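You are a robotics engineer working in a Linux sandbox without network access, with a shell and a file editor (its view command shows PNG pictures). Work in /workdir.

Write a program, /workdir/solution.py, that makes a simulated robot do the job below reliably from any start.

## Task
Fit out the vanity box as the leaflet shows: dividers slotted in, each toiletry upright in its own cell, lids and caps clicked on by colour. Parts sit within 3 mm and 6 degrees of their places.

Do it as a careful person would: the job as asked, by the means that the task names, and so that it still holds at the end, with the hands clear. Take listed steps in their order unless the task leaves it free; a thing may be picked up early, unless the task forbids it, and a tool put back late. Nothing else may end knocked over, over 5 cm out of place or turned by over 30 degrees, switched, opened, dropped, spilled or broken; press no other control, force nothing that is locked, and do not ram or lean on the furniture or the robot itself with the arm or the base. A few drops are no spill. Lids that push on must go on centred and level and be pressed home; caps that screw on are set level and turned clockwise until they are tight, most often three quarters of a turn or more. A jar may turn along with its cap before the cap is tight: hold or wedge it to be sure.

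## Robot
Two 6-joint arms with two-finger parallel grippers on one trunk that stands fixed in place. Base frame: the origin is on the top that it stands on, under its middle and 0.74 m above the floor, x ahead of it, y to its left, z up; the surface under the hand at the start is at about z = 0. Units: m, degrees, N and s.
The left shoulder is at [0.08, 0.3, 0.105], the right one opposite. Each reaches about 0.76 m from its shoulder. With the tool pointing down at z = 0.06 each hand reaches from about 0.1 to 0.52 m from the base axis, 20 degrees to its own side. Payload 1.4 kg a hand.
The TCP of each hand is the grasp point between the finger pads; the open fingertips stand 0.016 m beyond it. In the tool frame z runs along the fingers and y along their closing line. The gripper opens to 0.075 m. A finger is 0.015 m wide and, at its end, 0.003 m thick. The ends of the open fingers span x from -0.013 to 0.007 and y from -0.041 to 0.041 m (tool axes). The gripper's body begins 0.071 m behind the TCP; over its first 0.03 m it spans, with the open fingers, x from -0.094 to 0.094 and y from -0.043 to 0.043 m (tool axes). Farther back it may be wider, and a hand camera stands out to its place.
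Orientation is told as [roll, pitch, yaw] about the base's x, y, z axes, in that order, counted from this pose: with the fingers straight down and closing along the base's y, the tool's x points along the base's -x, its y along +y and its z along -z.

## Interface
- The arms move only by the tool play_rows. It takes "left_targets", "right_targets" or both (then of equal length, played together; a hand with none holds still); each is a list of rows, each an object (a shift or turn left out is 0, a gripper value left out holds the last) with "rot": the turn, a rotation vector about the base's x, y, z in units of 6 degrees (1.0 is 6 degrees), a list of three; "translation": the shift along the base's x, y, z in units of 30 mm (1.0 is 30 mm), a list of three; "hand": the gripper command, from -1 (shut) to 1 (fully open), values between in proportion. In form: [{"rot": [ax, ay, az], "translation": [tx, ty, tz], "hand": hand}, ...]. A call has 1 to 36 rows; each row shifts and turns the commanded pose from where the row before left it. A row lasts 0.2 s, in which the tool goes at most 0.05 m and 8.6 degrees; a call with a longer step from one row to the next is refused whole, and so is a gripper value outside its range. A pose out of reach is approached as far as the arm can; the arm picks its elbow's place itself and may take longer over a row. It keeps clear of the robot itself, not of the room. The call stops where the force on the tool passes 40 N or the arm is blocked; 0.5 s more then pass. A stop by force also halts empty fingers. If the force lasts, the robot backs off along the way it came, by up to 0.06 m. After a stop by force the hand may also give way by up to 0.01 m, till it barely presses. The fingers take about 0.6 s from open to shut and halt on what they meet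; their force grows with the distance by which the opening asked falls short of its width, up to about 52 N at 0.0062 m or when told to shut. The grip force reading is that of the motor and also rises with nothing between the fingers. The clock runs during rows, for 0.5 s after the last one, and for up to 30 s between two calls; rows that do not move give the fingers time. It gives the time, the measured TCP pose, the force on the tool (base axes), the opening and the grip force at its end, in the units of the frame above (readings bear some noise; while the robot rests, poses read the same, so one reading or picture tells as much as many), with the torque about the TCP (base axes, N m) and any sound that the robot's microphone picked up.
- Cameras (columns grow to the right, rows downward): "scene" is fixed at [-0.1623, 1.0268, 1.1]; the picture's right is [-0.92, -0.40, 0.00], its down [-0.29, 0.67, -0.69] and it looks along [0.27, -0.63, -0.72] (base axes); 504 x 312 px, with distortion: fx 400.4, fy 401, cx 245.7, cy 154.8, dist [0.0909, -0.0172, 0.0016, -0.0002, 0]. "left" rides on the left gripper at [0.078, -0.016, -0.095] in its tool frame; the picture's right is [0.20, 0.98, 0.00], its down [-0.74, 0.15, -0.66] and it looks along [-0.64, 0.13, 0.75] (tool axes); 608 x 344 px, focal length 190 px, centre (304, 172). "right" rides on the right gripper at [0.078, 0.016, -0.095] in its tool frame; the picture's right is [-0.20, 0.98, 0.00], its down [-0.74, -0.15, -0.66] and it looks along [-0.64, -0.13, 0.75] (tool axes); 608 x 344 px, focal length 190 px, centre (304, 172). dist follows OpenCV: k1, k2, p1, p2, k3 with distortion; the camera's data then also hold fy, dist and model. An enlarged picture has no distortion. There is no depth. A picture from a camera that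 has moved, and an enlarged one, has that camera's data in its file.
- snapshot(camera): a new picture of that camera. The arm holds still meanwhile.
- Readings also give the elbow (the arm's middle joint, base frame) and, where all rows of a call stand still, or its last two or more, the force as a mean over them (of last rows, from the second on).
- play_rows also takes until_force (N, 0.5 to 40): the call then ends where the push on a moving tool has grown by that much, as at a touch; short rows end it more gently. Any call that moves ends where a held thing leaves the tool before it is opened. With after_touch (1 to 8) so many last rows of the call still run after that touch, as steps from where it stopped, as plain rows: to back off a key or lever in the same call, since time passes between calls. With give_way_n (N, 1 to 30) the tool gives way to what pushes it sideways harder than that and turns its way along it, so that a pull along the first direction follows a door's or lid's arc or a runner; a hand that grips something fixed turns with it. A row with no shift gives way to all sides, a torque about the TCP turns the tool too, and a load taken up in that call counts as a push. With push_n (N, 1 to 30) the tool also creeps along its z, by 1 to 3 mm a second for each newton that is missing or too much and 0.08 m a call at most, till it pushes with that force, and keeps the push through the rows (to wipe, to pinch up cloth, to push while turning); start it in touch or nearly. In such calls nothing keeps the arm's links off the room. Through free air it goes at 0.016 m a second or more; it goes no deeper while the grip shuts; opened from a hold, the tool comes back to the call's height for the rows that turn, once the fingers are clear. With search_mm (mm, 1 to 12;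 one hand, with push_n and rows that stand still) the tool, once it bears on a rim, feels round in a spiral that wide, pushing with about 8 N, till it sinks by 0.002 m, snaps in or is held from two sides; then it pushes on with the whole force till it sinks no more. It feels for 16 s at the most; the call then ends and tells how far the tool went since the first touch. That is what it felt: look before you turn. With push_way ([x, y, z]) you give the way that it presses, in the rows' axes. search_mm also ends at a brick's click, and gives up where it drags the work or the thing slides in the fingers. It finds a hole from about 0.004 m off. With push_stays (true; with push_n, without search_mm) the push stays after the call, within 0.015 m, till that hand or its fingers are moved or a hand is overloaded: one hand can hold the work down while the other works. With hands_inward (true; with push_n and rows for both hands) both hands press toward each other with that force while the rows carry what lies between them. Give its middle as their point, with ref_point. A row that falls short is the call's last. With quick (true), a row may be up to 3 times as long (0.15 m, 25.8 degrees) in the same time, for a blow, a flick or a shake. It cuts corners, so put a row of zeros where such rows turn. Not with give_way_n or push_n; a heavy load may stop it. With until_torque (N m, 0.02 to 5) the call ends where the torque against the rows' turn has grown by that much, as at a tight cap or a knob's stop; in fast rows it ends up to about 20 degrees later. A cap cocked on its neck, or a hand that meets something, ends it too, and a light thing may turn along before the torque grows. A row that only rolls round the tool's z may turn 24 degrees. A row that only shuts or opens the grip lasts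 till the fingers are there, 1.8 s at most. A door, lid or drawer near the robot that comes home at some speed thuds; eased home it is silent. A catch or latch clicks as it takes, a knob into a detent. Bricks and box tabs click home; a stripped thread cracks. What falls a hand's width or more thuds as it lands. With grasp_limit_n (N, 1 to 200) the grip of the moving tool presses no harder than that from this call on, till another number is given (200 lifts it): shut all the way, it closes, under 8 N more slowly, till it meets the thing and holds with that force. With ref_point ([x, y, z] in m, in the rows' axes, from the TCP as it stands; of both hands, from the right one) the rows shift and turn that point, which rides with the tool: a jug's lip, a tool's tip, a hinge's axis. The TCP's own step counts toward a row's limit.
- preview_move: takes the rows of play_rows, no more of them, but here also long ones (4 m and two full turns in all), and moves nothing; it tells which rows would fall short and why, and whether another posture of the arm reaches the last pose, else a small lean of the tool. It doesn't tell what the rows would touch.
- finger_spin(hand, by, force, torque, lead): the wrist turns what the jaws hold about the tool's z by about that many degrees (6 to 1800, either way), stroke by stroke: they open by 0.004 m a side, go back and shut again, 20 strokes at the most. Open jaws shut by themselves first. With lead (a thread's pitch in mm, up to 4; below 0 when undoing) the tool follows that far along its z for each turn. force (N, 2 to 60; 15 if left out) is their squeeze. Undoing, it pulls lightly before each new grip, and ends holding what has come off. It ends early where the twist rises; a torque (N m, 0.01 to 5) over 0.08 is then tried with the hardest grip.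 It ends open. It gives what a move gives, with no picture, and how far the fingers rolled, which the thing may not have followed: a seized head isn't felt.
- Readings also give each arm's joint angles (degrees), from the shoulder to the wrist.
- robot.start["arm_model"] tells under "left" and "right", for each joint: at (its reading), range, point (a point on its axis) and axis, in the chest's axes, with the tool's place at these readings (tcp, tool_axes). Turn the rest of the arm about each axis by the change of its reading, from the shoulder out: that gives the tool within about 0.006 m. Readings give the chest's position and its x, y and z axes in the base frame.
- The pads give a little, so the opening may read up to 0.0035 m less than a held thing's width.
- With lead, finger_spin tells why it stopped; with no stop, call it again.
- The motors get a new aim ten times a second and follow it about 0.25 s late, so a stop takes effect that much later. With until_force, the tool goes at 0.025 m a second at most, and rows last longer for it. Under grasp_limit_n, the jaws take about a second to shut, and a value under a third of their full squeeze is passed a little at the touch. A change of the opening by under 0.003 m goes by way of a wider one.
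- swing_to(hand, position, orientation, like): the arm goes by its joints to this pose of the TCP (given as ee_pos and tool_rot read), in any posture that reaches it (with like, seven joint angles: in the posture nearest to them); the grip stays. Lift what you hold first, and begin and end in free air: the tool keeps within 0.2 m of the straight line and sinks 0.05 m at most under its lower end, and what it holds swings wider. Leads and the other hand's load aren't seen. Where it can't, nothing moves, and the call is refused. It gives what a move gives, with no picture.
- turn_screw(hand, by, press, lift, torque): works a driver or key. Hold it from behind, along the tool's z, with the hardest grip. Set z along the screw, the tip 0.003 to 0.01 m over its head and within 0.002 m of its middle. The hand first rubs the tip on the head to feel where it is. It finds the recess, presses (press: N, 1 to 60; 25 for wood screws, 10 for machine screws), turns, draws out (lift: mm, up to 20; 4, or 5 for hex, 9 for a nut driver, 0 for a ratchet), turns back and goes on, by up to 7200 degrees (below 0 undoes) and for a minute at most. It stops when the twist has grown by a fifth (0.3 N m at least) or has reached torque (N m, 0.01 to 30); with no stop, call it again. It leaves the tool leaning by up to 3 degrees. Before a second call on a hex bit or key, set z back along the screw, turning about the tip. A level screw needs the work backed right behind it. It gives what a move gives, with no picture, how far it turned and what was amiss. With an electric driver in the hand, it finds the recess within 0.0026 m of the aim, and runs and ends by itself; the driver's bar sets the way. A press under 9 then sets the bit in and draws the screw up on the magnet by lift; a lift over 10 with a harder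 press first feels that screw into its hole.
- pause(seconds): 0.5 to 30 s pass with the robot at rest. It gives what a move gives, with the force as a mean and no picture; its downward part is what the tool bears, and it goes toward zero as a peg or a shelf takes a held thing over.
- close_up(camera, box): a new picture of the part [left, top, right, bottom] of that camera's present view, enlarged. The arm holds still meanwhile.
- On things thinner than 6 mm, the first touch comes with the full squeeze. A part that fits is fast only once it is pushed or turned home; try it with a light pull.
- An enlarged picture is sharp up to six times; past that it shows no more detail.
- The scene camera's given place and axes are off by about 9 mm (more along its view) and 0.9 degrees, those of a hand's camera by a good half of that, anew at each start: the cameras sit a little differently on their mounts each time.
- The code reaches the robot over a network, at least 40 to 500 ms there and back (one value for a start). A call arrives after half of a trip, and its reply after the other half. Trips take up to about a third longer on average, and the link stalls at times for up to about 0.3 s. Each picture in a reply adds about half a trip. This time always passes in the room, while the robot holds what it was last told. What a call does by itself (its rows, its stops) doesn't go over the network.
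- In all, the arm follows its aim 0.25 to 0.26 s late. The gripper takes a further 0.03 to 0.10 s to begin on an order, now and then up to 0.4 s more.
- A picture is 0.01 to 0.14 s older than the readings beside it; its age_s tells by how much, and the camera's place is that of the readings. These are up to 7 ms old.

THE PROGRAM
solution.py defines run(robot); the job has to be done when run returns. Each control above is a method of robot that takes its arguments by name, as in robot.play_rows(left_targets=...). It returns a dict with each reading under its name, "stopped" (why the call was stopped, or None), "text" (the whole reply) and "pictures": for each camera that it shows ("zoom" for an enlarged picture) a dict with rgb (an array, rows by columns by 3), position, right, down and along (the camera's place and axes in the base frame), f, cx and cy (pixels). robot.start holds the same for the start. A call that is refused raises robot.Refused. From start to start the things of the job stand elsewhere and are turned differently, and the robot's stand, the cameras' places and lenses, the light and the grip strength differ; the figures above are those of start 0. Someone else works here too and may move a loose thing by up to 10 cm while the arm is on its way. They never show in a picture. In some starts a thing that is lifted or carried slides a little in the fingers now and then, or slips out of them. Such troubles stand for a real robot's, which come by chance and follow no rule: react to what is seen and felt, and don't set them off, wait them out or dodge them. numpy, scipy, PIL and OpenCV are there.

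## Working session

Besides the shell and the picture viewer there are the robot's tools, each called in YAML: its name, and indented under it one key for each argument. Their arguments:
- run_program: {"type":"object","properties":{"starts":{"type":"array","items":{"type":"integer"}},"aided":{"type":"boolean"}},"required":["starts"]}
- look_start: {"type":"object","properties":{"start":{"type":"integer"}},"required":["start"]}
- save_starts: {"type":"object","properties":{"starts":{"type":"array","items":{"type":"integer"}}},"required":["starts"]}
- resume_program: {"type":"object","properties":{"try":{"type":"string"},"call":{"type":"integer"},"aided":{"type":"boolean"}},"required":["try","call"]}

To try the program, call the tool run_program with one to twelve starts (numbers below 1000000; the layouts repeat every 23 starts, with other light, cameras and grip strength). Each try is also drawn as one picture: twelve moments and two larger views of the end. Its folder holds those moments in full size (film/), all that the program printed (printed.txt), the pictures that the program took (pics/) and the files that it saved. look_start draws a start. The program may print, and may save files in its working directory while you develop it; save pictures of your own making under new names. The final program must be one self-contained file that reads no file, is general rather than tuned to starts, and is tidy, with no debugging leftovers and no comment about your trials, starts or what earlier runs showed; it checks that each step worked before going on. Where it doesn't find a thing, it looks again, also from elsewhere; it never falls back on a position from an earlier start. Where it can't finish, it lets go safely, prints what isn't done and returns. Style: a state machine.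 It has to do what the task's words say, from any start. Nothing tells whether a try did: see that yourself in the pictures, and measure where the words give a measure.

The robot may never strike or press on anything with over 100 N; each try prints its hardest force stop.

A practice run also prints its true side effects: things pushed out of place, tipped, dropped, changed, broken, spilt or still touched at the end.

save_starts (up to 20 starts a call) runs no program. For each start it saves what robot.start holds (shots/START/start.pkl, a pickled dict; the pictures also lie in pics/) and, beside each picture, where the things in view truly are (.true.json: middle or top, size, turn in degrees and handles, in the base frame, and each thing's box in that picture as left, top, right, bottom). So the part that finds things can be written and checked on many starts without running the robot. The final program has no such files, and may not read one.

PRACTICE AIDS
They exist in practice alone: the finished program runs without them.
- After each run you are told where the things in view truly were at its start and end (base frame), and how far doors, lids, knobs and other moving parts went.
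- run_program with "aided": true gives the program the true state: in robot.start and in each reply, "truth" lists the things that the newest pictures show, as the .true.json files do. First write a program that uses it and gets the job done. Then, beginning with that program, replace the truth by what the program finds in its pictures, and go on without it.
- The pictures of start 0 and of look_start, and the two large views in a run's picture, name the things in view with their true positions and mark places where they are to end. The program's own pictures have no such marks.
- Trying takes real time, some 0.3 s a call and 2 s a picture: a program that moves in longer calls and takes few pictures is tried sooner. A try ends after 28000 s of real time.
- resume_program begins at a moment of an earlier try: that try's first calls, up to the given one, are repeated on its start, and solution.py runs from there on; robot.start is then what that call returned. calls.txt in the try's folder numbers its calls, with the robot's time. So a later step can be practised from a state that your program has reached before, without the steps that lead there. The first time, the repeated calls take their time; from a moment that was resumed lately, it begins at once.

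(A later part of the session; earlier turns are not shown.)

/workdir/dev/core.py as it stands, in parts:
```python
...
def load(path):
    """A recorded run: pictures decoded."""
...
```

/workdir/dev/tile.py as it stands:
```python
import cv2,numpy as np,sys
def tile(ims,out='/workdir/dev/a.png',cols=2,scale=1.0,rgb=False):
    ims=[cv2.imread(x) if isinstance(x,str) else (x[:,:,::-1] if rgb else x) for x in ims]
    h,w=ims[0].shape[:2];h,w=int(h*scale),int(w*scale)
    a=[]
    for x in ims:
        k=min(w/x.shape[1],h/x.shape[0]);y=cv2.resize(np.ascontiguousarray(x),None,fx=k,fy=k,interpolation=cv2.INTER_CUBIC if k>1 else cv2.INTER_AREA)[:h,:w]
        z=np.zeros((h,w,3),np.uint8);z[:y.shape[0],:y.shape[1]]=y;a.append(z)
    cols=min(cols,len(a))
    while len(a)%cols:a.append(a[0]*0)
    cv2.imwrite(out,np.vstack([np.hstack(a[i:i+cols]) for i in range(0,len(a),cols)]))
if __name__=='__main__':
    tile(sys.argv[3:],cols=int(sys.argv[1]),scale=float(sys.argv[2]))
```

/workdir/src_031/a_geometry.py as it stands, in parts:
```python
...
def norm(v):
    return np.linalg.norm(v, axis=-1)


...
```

```bash
cd /workdir && cat src/i_paths.py dev/core.py dev/rp.py dev/hooks.py dev/recorder.py
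```

```text
# ---------------------------------------------------------------- clearance, paths and places to look from

FAR, WANTED_GAP, BERTH = 50 * MM, 22 * MM, 12 * MM
TUCKED = np.array([0, -45, 120, 55, 90, 0]) * DEG
RESTS = np.array([(turn, -42, 112, 75, 90, 0) for turn in (0, -20, -40, -60)] + [(0, -45, 65, 70, 90, 0)]) * DEG

# The robot keeps its arms out of these capsules (two ends and a radius): the mast, its foot, and each shoulder with its foot.
KEEP_OUT = [(np.array(a) * MM, np.array(b) * MM, radius * MM) for a, b, radius in
            [((23, 0, 50), (-187, 0, 500), 25), ((0, 0, 0), (0, 0, 36), 56)]
            + [((60, y, 90), (60, y, 98), 68) for y in (-300, 300)] + [((65, y - 78, 40), (65, y + 78, 40), 40) for y in (-300, 300)]]


def segment_distance(points, a, b):
    along = np.clip(np.sum((points - a) * (b - a), -1) / np.sum((b - a) ** 2, -1), 0, 1)
    return norm(points - a - along[..., None] * (b - a))


def gaps(centres, radii, obstacles):
    """For sets of balls (sets, balls, 3): how far each set stays from the obstacles, up to FAR."""
    least = np.full(len(centres), FAR)
    flat, sizes = centres.reshape(-1, 3), np.tile(radii, len(centres))
    if not len(flat):
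        return least
    low, high = flat.min(0) - radii.max() - FAR, flat.max(0) + radii.max() + FAR
    for thing in obstacles:
        corners = thing.corners
        bottom, top = corners.min(0), corners.max(0)
        if (bottom < high).all() and (top > low).all():
            near = np.flatnonzero(flat[:, 2] - sizes < top[2] + FAR / 2)
            near = near[(np.abs(flat[near] - (bottom + top) / 2) - sizes[near, None] < (top - bottom + FAR) / 2).all(1)]
            if len(near):
                np.minimum.at(least, near // len(radii), thing.distance(flat[near]) - sizes[near])
    return least


def clearance(arm, postures, obstacles, width, thinning=1):
    """How far the arm stays from the obstacles and the table in each posture, up to FAR.

    The links and the bulk of the hand count as larger than they are, the fingers do not.
    """
    centres, radii = hand_balls(arm.side, round(width / MM))
    keep = (radii > 0) | (np.arange(len(radii)) // 2 % thinning == 0)
    hand = apply(arm.hand_at(postures), centres[keep])
    links = apply(arm.base, link_balls(arm.side, postures))
    balls, sizes = np.concatenate([hand, links[:, 3:]], 1), np.r_[radii[keep], LINK_RADII[3:] + 4 * MM]
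    return np.minimum(gaps(balls, sizes, obstacles), (balls[..., 2] - sizes).min(1))


def own_clearance(arm, postures, width):
    """How far the hand and forearm stay from the rest of the robot: as the robot reckons by its motors, and in truth."""
    (centres, radii), angles = hand_balls(arm.side, round(width / MM)), np.concatenate([arm.motors_for(postures), postures])
    keep = (radii > 0) | (np.arange(len(radii)) % 13 < 2)
    hand, links = apply(forward(arm.side, angles), centres[keep]), link_balls(arm.side, angles)
    balls, sizes = np.concatenate([hand, links[:, 9:]], 1), np.r_[radii[keep], LINK_RADII[9:] - 7 * MM]
    least = np.minimum((segment_distance(hand, links[:, :1], links[:, 6:7]) - radii[keep]).min(1),
                       segment_distance(hand[:, -1], links[:, 7], links[:, 12])) - 0.045
    near = balls[..., 0].min(1) < 0.22
    for a, b, radius in KEEP_OUT:
        least[near] = np.minimum(least[near], (segment_distance(balls[near], a, b) - sizes).min(1) - radius)
    return np.minimum(least[:len(postures)], least[len(postures):] + 6 * MM)


def load_clearance(thing, poses, obstacles):
    """How far a thing stays from the obstacles and the table at each pose."""
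    points = apply(poses, np.vstack([thing.shape.skin[0][:110], thing.shape.corners[::1 + len(thing.shape.corners) // 50]]))
    return np.minimum(gaps(points, np.zeros(points.shape[1]), obstacles), points[..., 2].min(1))


def room_for(arm, postures, obstacles, width):
    """The clearance of the arm, also from the robot itself, and of what it holds."""
    least = np.minimum(clearance(arm, postures, obstacles, width, 3), own_clearance(arm, postures, width))
    if arm.held:
        least = np.minimum(least, load_clearance(arm.held, arm.hand_at(postures) @ arm.hold, obstacles))
    return least


def rise(arm, q, height, way=EZ, berth=BERTH):
    """Postures 10 mm apart that take the hand straight up from q.

    Only as far as the arm needs that, the hand leans outward, or slides within the plane of its fingers to give the
    robot's body a berth.
    """
    T, postures = arm.hand_at(q), [q]
    wrist = apply(T, -TCP_FROM_WRIST) - shoulder_axis(arm.side)
    axis, across, lean, slide = unit(np.cross(wrist, EZ)), unit(np.cross(T[:3, 1], EZ)), 0.0, 0.0
    for up in np.arange(0.01, height + 1e-6, 0.01):
        leans, found = lean + np.arange(0, 9, 1.0) * DEG, []
        turns = np.array([rot(axis * a) for a in leans]) @ T[:3, :3]
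        for aside in slide + np.array([0, 4, -4, 8, -8, 12, -12]) * MM:
            options = arm.posture_for(pose(T[:3, 3] + up * way + aside * across, turns))
            for k in np.flatnonzero(arm.room(options) > min(2 * DEG, arm.room(q)))[:1]:
                gap = own_clearance(arm, options[k:k + 1], max(arm.width, 0.06))[0]
                found.append((min(gap, berth) - 0.1 * abs(aside - slide), gap, leans[k], aside, options[k]))
            if not found or found[-1][1] >= berth:
                break
        if not found:
            break
        _, _, lean, slide, posture = max(found, key=lambda each: each[0])
        postures.append(posture)
    return np.array(postures)


def between(a, b):
    count = int(np.abs(b - a).max() / (3 * DEG)) + 1
    return a + (b - a) * np.arange(1, count + 1)[:, None] / count


def plan_path(arm, goal, obstacles, width, rng, detour=0):
    """Postures and speeds that take the arm to the goal: up, across in the clear, and down.

    A detour is a random way, and the higher its number, the wider the berth it gives the robot's body.
    """
    def free(postures):
        return room_for(arm, postures, obstacles, width)

    def ways_up(q):
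        postures = rise(arm, q, 0.18, EZ, (1 + detour) * BERTH)
        room = free(postures)
        hemmed = np.flatnonzero(room < min(room[0] - 2 * MM, 6 * MM))
        top = hemmed[0] if len(hemmed) else len(postures)
        clear = np.flatnonzero(room[:top] >= min(WANTED_GAP, room[:top].max()))
        return [postures[:k + 1] for k in sorted({min(clear[0] + more, clear[-1]) for more in (0, 4, 9, 18)})]

    def tucked(q):
        return np.r_[q[0], TUCKED[1:4], q[4:]]

    ups, downs = ways_up(arm.posture), ways_up(goal)
    tries = sorted(([up, [], down] for up in ups for down in downs), key=lambda way: len(way[0]) + len(way[2]))
    for up, down in ((ups[0], downs[0]), (ups[-1], downs[-1])):
        a, b = up[-1], down[-1]
        tries += [[up, vias, down] for vias in ([tucked((a + b) / 2)], [tucked(a), tucked(b)], [tucked(a)], [tucked(b)])]
    if detour:
        tries = []
    for k in range(80):
        up, down = ups[rng.integers(len(ups))], downs[rng.integers(len(downs))]
        ends = [up[-1], down[-1]] if k % 2 else [(up[-1] + down[-1]) / 2]
        vias = [q + (tucked(q) - q) * rng.uniform() + rng.normal(0, [0.2, 0.2, 0.3, 0.4, 0.3, 0.5]) for q in ends]
        if arm.room(np.array(vias)).min() > 3 * DEG:
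            tries.append([up, vias, down])
    best = None
    for up, vias, down in tries:
        keys = [up[-1], *vias, down[-1]]
        across = np.vstack([up[-1:]] + [between(a, b) for a, b in zip(keys, keys[1:])])
        room = free(across)
        gone = np.r_[0, np.cumsum(norm(np.diff(arm.hand_at(across)[:, :3, 3], axis=0)))]
        wanted = np.minimum(WANTED_GAP, np.minimum(room[0] + 0.15 * gone, room[-1] + 0.15 * (gone[-1] - gone)) - MM)
        lack = (wanted - room).max() + (arm.room(across).min() < min(0, arm.room(across[0])))
        if best is None or lack < best[0]:
            best = lack, up, across, down
        if lack <= 0:
            break
    lack, up, across, down = best
    if lack > 0.6 * WANTED_GAP:
        raise Trouble("no clear way")
    speeds = np.r_[[0.45] * (len(up) - 1), [1.0 if lack <= 0 else 0.5] * (len(across) - 1), [0.45] * (len(down) - 1)]
    return np.vstack([up[1:], across[1:], down[-2::-1] if len(down) > 1 else down[:0]]), speeds


def viewpoint(arm, points, obstacles, hiders, rng, distance=0.25, elevation=55, unlike=(), facing=()):
    """A posture from which the hand's camera sees the points, and what is amiss with it as a cost.

    unlike lists postures to differ from, facing the directions from which the points are best seen.
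    """
    count, target = 8000, points.mean(0)
    rising = np.clip(rng.normal(elevation, 14, count), 12, 88) * DEG
    bearing = rng.uniform(-np.pi, np.pi, count)
    away = distance * np.exp(rng.normal(0, 0.25, count))
    sight = spin(2, bearing) @ spin(1, np.pi / 2 + rising) @ spin(2, rng.uniform(-np.pi, np.pi, count))
    R = sight @ spin(0, -rng.uniform(12, 32, count) * DEG) @ spin(1, rng.normal(0, 14, count) * DEG)
    cameras = pose(target - away[:, None] * sight[..., 2], R)
    postures = arm.posture_for(cameras @ inv(arm.mount))
    good = arm.room(postures) > 5 * DEG
    postures, cameras = postures[good], cameras[good]
    X = np.einsum("nkj,nji->nki", points - cameras[:, None, :3, 3], cameras[:, :3, :3])
    framed = (np.abs(project(X, arm.focal, 0)) < arm.size / 2 - 8).all(-1)
    cost = (3 * (1 - framed.mean(1)) + np.abs(np.log(away[good] / distance)) + np.abs(rising[good] / DEG - elevation) / 40
            + 0.12 * norm(postures - arm.posture))
    if len(unlike):
        cost -= np.minimum(cdist(postures, np.array(unlike)).min(1), 1.5)
    if len(facing):
        cost += 2 * (1 - (unit(cameras[:, :3, 3] - target) @ np.transpose(facing)).max(1))
    order = []
    for batch in np.array_split(np.argsort(cost), 1 + len(cost) // 80):
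        if len(order) < 25:
            order += list(batch[room_for(arm, postures[batch], obstacles, arm.width) > WANTED_GAP])
    order = np.array(order[:30], int)
    if not len(order):
        if distance > 0.9:
            raise Trouble("no place to look from")
        return viewpoint(arm, points, obstacles, hiders, rng, 1.25 * distance, max(25, elevation - 8), unlike, facing)
    for k in order:
        eye, hand = cameras[k, :3, 3], cameras[k] @ inv(arm.mount)
        depth = cast(hiders + hand_things(arm.side, hand, arm.width), eye, unit(points - eye))[1]
        cost[k] += 3 * np.mean(framed[k] & (depth < norm(points - eye) - 8 * MM))
    return postures[order[cost[order].argmin()]], cost[order].min()


def lookout(arm, cells, need, obstacles, hiders, rng):
    """The posture that shows the most of the cells that need to be seen, and how well it shows each."""
    def quality(cameras):
        X = np.einsum("nkj,nji->nki", cells - cameras[:, None, :3, 3], cameras[:, :3, :3])
        uv, distance = project(X, arm.focal, arm.centre), norm(X)
        framed = ((uv > 10) & (uv < arm.size - 10)).all(-1)
        u, v = (np.clip(uv, 0, arm.size - 1) // 8).astype(int).transpose(2, 0, 1)
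        return framed * open_sight[v, u] * np.minimum(1, 0.4 / distance) ** 2 * np.minimum(1, 1.3 * cameras[:, 2:3, 3] / distance)

    uv = np.stack(np.meshgrid(*(np.arange(4, n + 8, 8) for n in arm.size)), -1)
    rays = unit(np.dstack([(uv - arm.centre) / arm.focal, np.ones(uv.shape[:2])])) @ arm.mount[:3, :3].T
    hidden = cast(hand_things(arm.side, np.eye(4), arm.width), arm.mount[:3, 3], rays.reshape(-1, 3))[0] >= 0
    open_sight = 1 - cv2.dilate(np.uint8(hidden).reshape(uv.shape[:2]), np.ones((3, 3)))
    postures = rng.uniform([-100, -60, 30, 130, 45, -110], [100, 40, 150, 235, 135, 110], (3000, 6)) * DEG
    postures[:, 3] -= postures[:, 1] + postures[:, 2]
    postures = postures[arm.room(postures) > 5 * DEG]
    postures = postures[room_for(arm, postures, obstacles, arm.width) > WANTED_GAP][:700]
    cameras = arm.hand_at(postures) @ arm.mount
    shown, effort = quality(cameras), 1 + 0.06 * norm(postures - arm.posture)
    best = np.argsort(-shown @ need / effort)[:40]
    for k in best:
        to = cells - cameras[k, :3, 3]
        shown[k] *= cast(hiders + [arm.limbs(postures[k])], cameras[k, :3, 3], unit(to))[1] > norm(to)
    k = best[(shown[best] @ need / effort[best]).argmax()]
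    return postures[k], shown[k]
import glob,os,sys,pickle
sys.path.insert(0,'/workdir/dev')
from tile import tile
exec(compile(''.join(open(f).read() for f in sorted(glob.glob('/workdir/src/*.py'))+['/workdir/dev/hooks.py']),'/workdir/dev/all.py','exec'))
open('/workdir/dev/all.py','w').write(''.join(open(f).read() for f in sorted(glob.glob('/workdir/src/*.py'))+['/workdir/dev/hooks.py']))
np.set_printoptions(suppress=True,linewidth=170,precision=3)
def picT(c): 
    U,_,V=np.linalg.svd(np.array([c['right'],c['down'],c['along']]).T); return pose(c['position'],U@V)
def readT(r,side): return pose(r[side+'_ee_pos'],Rotation.from_euler('xyz',r[side+'_tool_rot'],degrees=True).as_matrix()@np.diag([-1.,1,-1]))
def draw(view,things,world,scale=2,gamma=0.8):
    im=cv2.resize(np.uint8(255*(view.rgb/255)**gamma),None,fx=scale,fy=scale,interpolation=cv2.INTER_CUBIC)
    for t in things:
        P,uv,ac,pa,_=expected_edges(view,t,world,500)
        for u in uv: cv2.circle(im,tuple(np.int32(np.round(((u+0.5)*scale-0.5)*16))),12,(255,0,255),-1,cv2.LINE_AA,4)
    return im
class Lazy(dict):
    def __init__(s,p,path): super().__init__(p);s.path=path
    def __getitem__(s,k):
        v=super().__getitem__(k)
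        if k!='rgb': return v
        f=open(s.path+'/pics.bin','rb');f.seek(v[0]);return cv2.imdecode(np.frombuffer(f.read(v[1]),np.uint8),1)
def load(path):
    """A recorded run: pictures decoded."""
    if not os.path.exists(path): path=sorted(glob.glob(f'/workdir/runs/{path}*'))[0]
    D=pickle.load(open(path+'/log.pkl','rb'))
    for r in [D['start']]+[e[2] for e in D['log']]:
        if not isinstance(r,str):
            for k,p in r['pictures'].items():
                if isinstance(p['rgb'],tuple): r['pictures'][k]=Lazy(p,path)
                else: p['rgb']=cv2.imdecode(p['rgb'],1)
    return D
class Replay:
    """Answers the program's calls from a recorded run."""
    class Refused(Exception): pass
    class End(BaseException): pass
    def __init__(s,D,upto=None): s.start,s.log,s.i,s.upto=D['start'],D['log'],0,upto or len(D['log'])
    def __getattr__(s,name):
        def call(**k):
            if s.i>=s.upto or s.log[s.i][0]!=name: raise s.End(f'{s.i} {name}')
            r=s.log[s.i][2];s.i+=1
            if isinstance(r,str): raise s.Refused(r)
            return r
        return call
U6=np.r_[[1e3]*3,[1/DEG]*3]
def truth(s):
    import json
    T={}
    for c in ['scene','left','right']:
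        for t in json.load(open(f'/workdir/shots/{s%23}/pics/000_{c}.true.json'))['things']: T[(t['name'],tuple(t['centre']))]=t
    return list(T.values())
def views_of(D,tags=('cal','survey','wall')):
    link=Link(Replay(D));arms={s:Arm(link,s) for s in SIDES};end=D['notes'][-1];V=[]
    for a,e,w in zip(arms.values(),end['errors'],end['white']): a.errors,a.white=e,w
    for n in D['notes']:
        if n['tag'] in tags:
            a=arms[n['side']];p=list(D['log'][n['call']][2]['pictures'].values())[0]
            v=View(p['rgb'],p['f'],(p['cx']-.5,p['cy']-.5),a.camera_for(n['motors'],a.errors),a.white)
            v.hiders=hand_things(a.side,v.T@inv(a.mount),n.get('width',0.075));v.tag=n['tag'];V.append(v)
    return V,end['box']
def rectify(V,origin,ex,ey,nx,ny):
    P=origin+np.arange(nx)[None,:,None]*ex+np.arange(ny)[:,None,None]*ey;S=[]
    for v in V:
        e=Evidence(v,v.hiders);uv=v.project(P);r,c=e.pixels(uv);ok=v.inside(uv)&(cv2.erode(e.depth,np.ones((3,3)))[r//4,c//4]>8)
        S.append(np.where(ok[...,None],sample(v.rgb,uv)/v.white*140,np.nan))
    import warnings;warnings.simplefilter('ignore')
    return np.uint8(np.clip(np.nan_to_num(np.nanmedian(S,0)),0,255))
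def track(path):
    """Per moving call: index, side, aims per row (joints), motors before and after, reply."""
    D=pickle.load(open(sorted(glob.glob(f'/workdir/runs/{path}'))[-1]+'/log.pkl','rb')) if isinstance(path,str) else path
    r=D['start'];off=D.get('offset',0);S=pickle.loads(D['states'][min(D['states'])]) if D.get('states') else dict(aims={s:readT(r,s) for s in SIDES},reading=r);aims=dict(S['aims']);r=S['reading'];out=[]
    for i,(name,k,rep,_) in enumerate(D['log']):
        if isinstance(rep,str) or 'left_ee_pos' not in rep or name=='preview_move': continue
        if name=='swing_to': aims[k['hand']]=readT({k['hand']+'_ee_pos':k['position'],k['hand']+'_tool_rot':k['orientation']},k['hand'])
        for side in SIDES:
            if side+'_targets' in k:
                A=[aims[side]]
                for row in k[side+'_targets']: A.append(nudged(A[-1],np.r_[np.array(row.get('translation',[0,0,0]))*.03,np.array(row.get('rot',[0,0,0]))*6*DEG]))
                aims[side]=A[-1];out.append((i+1+off,side,inverse(side,np.array(A)),inverse(side,readT(r,side)),inverse(side,readT(rep,side)),rep))
        for s in SIDES:
            if rep['stopped'] or 'now the measured one' in rep['text'] or s+' hand out of reach' in rep['text']: aims[s]=readT(rep,s)
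        r=rep
    return out
"""Replays the pictures of a recorded run from a checkpoint; motions are skipped. FITS collects every fit."""
from core import *
import core
class R: log=[]
FITS=[];CUR=dict(i=0,D=None)
class End(BaseException): pass
def advance(link,to_picture=True):
    D=CUR['D'];off=D.get('offset',0)
    while True:
        if CUR['i']-off>=len(D['log']) or CUR['i']>=CUR['stop']: raise End
        n,k,r,_=D['log'][CUR['i']-off]
        if n in('snapshot','close_up') and not to_picture: break
        CUR['i']+=1
        if isinstance(r,str) or n=='preview_move': continue
        link.reading.update(r)
        if n in('snapshot','close_up'): break
    for a in link.arms:
        if a.held: a.held.T=a.hand@a.hold
    return k,r
def look(self,points=None):
    k,r=advance(self.link);assert k['camera']==self.side,(CUR['i'],k,self.side)
    s=Shot(list(r["pictures"].values())[0],self,None if points is None else norm(points.mean(0)-(self.hand@self.mount)[:3,3]));s.call=CUR['i'];return s
def moved(arm):
    try: advance(arm.link,False)
    except End: pass
Arm.look=look
for n in('send','draw','settle','follow','glide','press','relax','open_to','play'): setattr(Arm,n,lambda s,*a,**k:moved(s))
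Rig.go=lambda s,arm,*a,**k:moved(arm)
Rig.hover=lambda s,arm,*a,**k:moved(arm)
Rig.descend=lambda s,arm,*a,**k:moved(arm) or 0
Rig.withdraw=lambda s,arm,*a,**k:moved(arm)
Rig.viewpoint=lambda s,arm,*a,**k:(arm.posture,0)
_init=Fit.__init__
def init(s,views,world,free,marks=(),stages=((1,7),(0,5),(0,2.5))):
    s.before={m:m.T for m in free};_init(s,views,world,free,marks,stages)
    s.after={m:m.T for m in list(free)+list(views)+list(world)};s.call=CUR['i'];s.free,s.marks,s.stages=free,marks,stages;FITS.append(s)
Fit.__init__=init
_cache={}
def start(run,call,stop=None,quiet=False):
    if run not in _cache: _cache[run]=load(run)
    D=CUR['D']=_cache[run];CUR['i']=call
    later=sorted(c for c in D['states'] if c>call);CUR['stop']=stop or (later[0] if later else 10**9)
    core.REC=R;core.checkpoint=lambda j,s:None;core.say=(lambda *a:None) if quiet else lambda *a:print(f"[{CUR['i']}]",*a)
    class Rob:
        class Refused(Exception): pass
    FITS.clear()
    return restore(Rob(),pickle.loads(D['states'][call]))
def step(state):
    try: return state()
    except End: pass
    except Trouble as e: core.say('TROUBLE',e)
def show(fit,view,crop=None,scale=2,gamma=0.7):
    """Expected edge points after the fit: green where matched, red where not."""
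    for m,T in fit.after.items(): m.T=T
    im=cv2.resize(np.uint8(255*(view.rgb/255)**gamma),None,fx=scale,fy=scale,interpolation=cv2.INTER_CUBIC);allu=[]
    for t in fit.things:
        P,uv,ac,pa,_=expected_edges(view,t,view.hiders+fit.world)
        if not len(uv): continue
        off,mer=seen_edges(view,uv,ac,pa,3);good=(mer*(np.abs(off)<1.1)).max(1)/0.3
        for u,g in zip(uv,np.minimum(good,1)): cv2.circle(im,tuple(np.int32(np.round(((u+0.5)*scale-0.5)*16))),16,(int(255*(1-g)),int(255*g),0),-1,cv2.LINE_AA,4)
        allu+=list(uv)
    if crop and allu:
        lo=np.maximum(np.min(allu,0)-crop,0)*scale;hi=(np.max(allu,0)+crop)*scale;im=im[int(lo[1]):int(hi[1]),int(lo[0]):int(hi[0])]
    return im
def sheet(ims,w=400,h=300,cols=3):
    out=[]
    for i in ims:
        s=min(w/i.shape[1],h/i.shape[0]);i=cv2.resize(i,None,fx=s,fy=s,interpolation=cv2.INTER_AREA if s<1 else cv2.INTER_CUBIC)[:h,:w]
        c=np.zeros((h,w,3),np.uint8);c[:i.shape[0],:i.shape[1]]=i;out.append(c)
    tile(out,cols=cols,rgb=True)


# ---- development hooks
U6 = np.r_[[1e3] * 3, [1 / DEG] * 3]
LINES = []
def say(*a):
    t = REC.log[-1][2]['t'] if 'REC' in globals() and REC.log and not isinstance(REC.log[-1][2], str) and 't' in REC.log[-1][2] else 0
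    with np.printoptions(suppress=True, linewidth=200): LINES.append(f"[{len(REC.log) + OFFSET0 if 'REC' in globals() else 0}] " + ' '.join(map(str, a)))
OFFSET0 = 0
def true_error(job, part):
    tr = job.rig.link.reading.get('truth')
    if not tr: return ''
    tr = tr['things'] if isinstance(tr, dict) else tr
    box = [t for t in tr if t['name'] == 'vanity box']; mine = [t for t in tr if t['name'] == part.name]
    if box: job.true_box = flat_pose(*box[0]['centre'][:2], box[0]['yaw'] * DEG)
    if not mine or not hasattr(job, 'true_box'): return 'no truth'
    want = apply((part.host.home @ part.home) if part.host else part.home, part.middle)
    e = min((apply(inv(job.true_box), np.array(t['centre'])) - want for t in mine), key=norm)
    return f'TRUE {(e / MM).round(1)}'
STATES = {}
def checkpoint(job, state):
    import pickle
    room = job.room; things = [room.box, room.leaflet] + room.boards + room.parts
    leg = job.leg and {**job.leg.__dict__, 'arm': job.arms.index(job.leg.arm)}
    STATES[len(REC.log) + OFFSET0] = pickle.dumps(dict(state=state.__name__, T=[x.T for x in things], back=room.back, right=room.right, unsure=room.unsure,
        parts=[(p.placed, p.attempts, p.top_known, p.lost) for p in room.parts], witness=job.witness and job.arms.index(job.witness), snaps=(job.rig.link.snaps, job.snaps), part=job.part and room.parts.index(job.part), leg=leg, seen=getattr(job, 'seen', None),
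        arms=[dict(errors=a.errors, white=a.white, given_mount=a.given_mount, focal=a.focal, centre=a.centre, size=a.size, drift=a.drift, hold=a.hold, held=a.held and room.parts.index(a.held)) for a in job.arms],
        aims=job.rig.link.aims, reading={k: v for k, v in job.rig.link.reading.items() if k not in ('pictures', 'truth')}))
    say('==', state.__name__, f"t={job.rig.link.reading['t']:.0f}")
    open('say.txt', 'w').write('\n'.join(LINES))
def restore(robot, S):
    class Proxy:
        Refused = robot.Refused
        start = {**S['reading'], 'pictures': {s: dict(position=[0, 0, 0], right=EX, down=EY, along=EZ, f=1, cx=1, cy=1, rgb=np.zeros((2, 2, 3))) for s in SIDES}}
        def __getattr__(s, n): return getattr(robot, n)
    job = Job(Proxy()); room = job.room; room.bound(S['back'], S['right']); room.unsure = S['unsure']
    for x, T in zip([room.box, room.leaflet] + room.boards + room.parts, S['T']): x.T = T
    for p, x in zip(room.parts, S['parts']): p.placed, p.attempts, p.top_known, p.lost = (*x, p.top_known, False)[:4]
    for p in room.parts:
        if p.host and p.placed: p.host.wear_cover()
    job.witness = None if S.get('witness') is None else job.arms[S['witness']]; job.rig.link.snaps, job.snaps = S.get('snaps', (0, 0))
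    for a, d in zip(job.arms, S['arms']): a.__dict__.update(d); a.held = None if d['held'] is None else room.parts[d['held']]
    job.rig.link.aims = S['aims']; job.part = None if S['part'] is None else room.parts[S['part']]; job.seen = S['seen']
    if S['leg']: job.leg = Leg.__new__(Leg); job.leg.__dict__.update(S['leg']); job.leg.arm = job.arms[S['leg']['arm']]
    return job, getattr(job, S['state'])

def resumed(robot, folder, call):
    global OFFSET0
    import pickle
    OFFSET0 = call
    return restore(robot, pickle.loads(pickle.load(open(f'/workdir/runs/{folder}/log.pkl', 'rb'))['states'][call]))


# ---- development only
import pickle, time, traceback, resource
class Recorder:
    def __init__(s, robot):
        s.robot, s.start, s.Refused, s.log = robot, robot.start, robot.Refused, []
        s.pics = open('pics.bin', 'wb')
    def small(s, r):
        if isinstance(r, str): return r
        out = {}
        for n, p in (r.get('pictures') or {}).items():
            data = cv2.imencode('.png', np.ascontiguousarray(p['rgb']), [cv2.IMWRITE_PNG_COMPRESSION, 1])[1].tobytes()
            out[n] = {**p, 'rgb': (s.pics.tell(), len(data))}; s.pics.write(data)
        return {**r, 'pictures': out}
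    def __getattr__(s, name):
        def call(**k):
            t = time.time()
            try:
                r = getattr(s.robot, name)(**k)
            except s.Refused as e:
                s.log.append((name, k, str(e), 0)); print('REFUSED', name, e); raise
            s.log.append((name, k, s.small(r), time.time() - t))
            if r['stopped']: print(f'   [{len(s.log)}] stopped:', r['stopped'][:110])
            if 'hand out of reach' in r['text']: say('SHORT', r['text'].split('as the arm can:')[1][:110].split('\n')[0])
            return r
        return call
    def dump(s, **more):
        pickle.dump(dict(start=s.small(s.start), log=s.log, **more), open('log.pkl', 'wb')); s.pics.close()
_run = run
def run(robot):
    global REC, NOTES
    REC = Recorder(robot); NOTES = []; t = time.time(); c = time.process_time()
    try:
        _run(REC)
    except Exception:
        print(traceback.format_exc()[-900:])
    finally:
        print(f'calls {len(REC.log)} pics {sum(n in ("snapshot", "close_up") for n, *_ in REC.log)} real {time.time() - t:.0f} cpu {time.process_time() - c:.0f} MB {resource.getrusage(0).ru_maxrss // 1000}')
        REC.dump(notes=NOTES, states=STATES, offset=OFFSET0); open('say.txt', 'w').write('\n'.join(LINES))
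```

```bash
cd /workdir && grep -v drift runs/031_start66/say.txt | grep -E "check|TROUBLE|final|lean|preview" | cut -c1-170; cat > dev/y1.py <<'E'
from core import *
D=pickle.load(open('/workdir/runs/%s/log.pkl'%sys.argv[1],'rb'))
name=sys.argv[2];last=None
for i,(n,k,r,_) in enumerate(D['log']):
    if isinstance(r,str) or not r.get('truth'): continue
    tr=r['truth'];tr=tr['things'] if isinstance(tr,dict) else tr
    for t in tr:
        if t['name']==name:
            c=np.array(t['centre'])
            if last is None or norm(c-last)>0.0004: print(i+1,n,t['centre'],t.get('yaw'));last=c
            lasti=i+1
print(lasti)
E
cd dev; python3 y1.py 031_start66 'hair oil bottle'
```

```text
[93] long divider left final [4.5 1.3 1.2] lean 8 [-2.  0. 32.]
[140] == check t=266
[145] check True [ 0.4 -0.1 -0.5 -0.1  0.  -0. ] TRUE [ 0.   0.5 -0. ]
[145] long divider left final [4.5 1.2 1.2] lean 0 [ 0.  0. 32.]
[191] == check t=322
[196] check True [ 0.1 -0.1 -0.4  0.  -0.1 -0.1] TRUE [ 1.  -0.5 -0. ]
[196] short divider left final [4.6 1.2 1.3] lean 8 [-2.  0. 32.]
[233] == check t=369
[238] check True [-0.   0.1 -0.5 -0.   0.1  0. ] TRUE [ 0.5 -1.  -0. ]
[238] short divider left final [4.6 1.2 1.3] lean 8 [-2.  0. 32.]
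[280] == check t=419
[285] check True [-0.6  0.3 -0.4  0.1 -0.  -0.1] TRUE [ 0.5  0.  -0. ]
[285] rose water bottle left final [6.  1.6 1.4] lean 35 [-6.  0. 49.]
[317] == check t=464
[322] check False [-0.5 -2.   0.3  0.1 -0.  -0. ] TRUE [ 1. -1. -0.]
[322] rose water bottle left final [4.8 1.4 1.4] lean 8 [-2.  0. 58.]
[355] == check t=508
[360] check True [-0.3  0.7  0.4  0.  -0.  -0. ] TRUE [-1. -1. -0.]
[360] hair oil bottle left final [3.9 0.7 1.1] lean 8 [-2.  0. 61.]
[397] == check t=554
[402] check True [-1.3  0.3  0.4 -0.1  0.2 -0. ] TRUE [-1. -1.  0.]
[402] talc tin left final [3.9 1.  0.9] lean -8 [ 2.  0. 67.]
[442] == check t=604
[447] check True [ 1.2 -0.2 -0.1 -0.1 -0.  -0. ] TRUE [-0.  1. -0.]
[447] hair oil cap left final [5.6 1.6 1.3] lean -16 [ 3.  0. 20.]
[491] == check t=663
[496] check True [-1.3  0.3 -0.1 -0.2  0.2 -0. ] TRUE [-1. -1. -4.]
[496] rose water cap left  [17.9  3.7  1.2] lean -135 [ 8.  0. -2.]
[501] rose water cap left final [7.1 1.5 1.2] lean 35 [-6.  0. 21.]
[543] == check t=750
[548] check True [-0.7  1.1 -0.1  0.1 -0.   0. ] TRUE [-1. -1. -4.]
[548] cotton bud tub left final [4.  0.7 1.2] lean 0 [ 0.  0. 59.]
[578] == check t=790
[583] check True [-0.2 -0.6 -0.1 -0.2  0.4 -0. ] TRUE [1.  0.  0.5]
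[583] sandal soap carton right final [6.  0.8 1.6] lean 35 [-6.  0. 55.]
[618] == check t=836
[623] check False [ 2.4 -0.4 -0.1 -0.1  0.1 -0.2] TRUE [ 1.  2. -0.]
[623] sandal soap carton left final [5.2 1.6 1.6] lean 8 [-0. -2. 64.]
[657] == check t=881
[662] check True [-0.6  0.9 -0.3  0.1  0.1 -0. ] TRUE [-1.  0. -0.]
[662] henna carton left final [4.4 0.7 1.3] lean 16 [-0. -3. 67.]
[670] henna carton left final [4.4 0.7 1.3] lean 8 [-0. -2. 57.]
[705] == check t=940
[710] check True [-0.5 -0.4  0.2 -0.3  0.1  0.2] TRUE [-0.  0.  0.]
[710] cold cream pot right final [8.5 0.9 2.7] lean 45 [-8.  0. 50.]
[745] == check t=990
[750] check True [ 1.   0.1  0.3  0.1 -0.2  0. ] TRUE [0.  1.  0.5]
[750] balm pot right final [6.7 0.8 2.4] lean 25 [-5.  0. 48.]
[783] == check t=1036
[788] check True [ 0.4  0.1  0.3 -0.1 -0.  -0. ] TRUE [0.  1.  0.5]
[788] face clay pot right final [6.8 0.8 2.4] lean 25 [-5.  0. 48.]
[822] == check t=1078
[827] check True [-0.3 -0.7  0.3  0.1  0.   0. ] TRUE [-0.   0.   0.5]
[827] cold cream lid left final [6.1 2.2 1.8] lean 0 [ 0.  0. 18.]
[868] == check t=1126
[873] check True [ 0.2 -0.2  0.6  0.   0.4 -0. ] TRUE [ 0.   1.  -1.8]
[873] balm lid left final [6.  2.  1.7] lean 0 [ 0.  0. 18.]
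[891] balm lid right final [7.8 2.9 1.7] lean -16 [ 3.  0. 18.]
[934] == check t=1218
[939] check True [ 0.9  0.2  0.7  0.1 -0.1 -0. ] TRUE [ 0.   1.  -1.8]
[939] face clay lid right final [11.6  6.9  1.7] lean -35 [ 6.  0. 18.]
[950] TROUBLE no place to look from
[985] face clay lid left final [12.7  7.   1.7] lean 55 [-9.  0. 17.]
[1037] == check t=1380
[1042] check True [ 0.  -0.2  0.5  0.  -0.2  0. ] TRUE [-0.   0.  -1.8]
1 swing_to [0.145, 0.528, 0.047] -15.0
370 play_rows [0.144, 0.529, 0.047] -15.0
372 play_rows [0.144, 0.528, 0.066] -15.0
373 preview_move [0.144, 0.528, 0.067] -15.0
374 play_rows [0.347, 0.17, 0.106] -100.0
381 play_rows [0.349, 0.171, 0.098] -101.0
382 play_rows [0.347, 0.172, 0.096] -100.0
384 play_rows [0.346, 0.172, 0.082] -100.0
386 play_rows [0.348, 0.171, 0.063] -100.0
388 play_rows [0.347, 0.172, 0.057] -101.0
392 play_rows [0.348, 0.173, 0.057] -103.0
395 play_rows [0.347, 0.173, 0.057] -103.0
488 play_rows [0.347, 0.172, 0.057] -103.0
489 play_rows [0.347, 0.173, 0.057] -103.0
616 play_rows [0.356, 0.175, 0.061] -99.0
618 play_rows [0.355, 0.176, 0.061] -99.0
635 play_rows [0.355, 0.177, 0.061] -98.0
820 play_rows [0.342, 0.171, 0.057] -99.0
1046
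```

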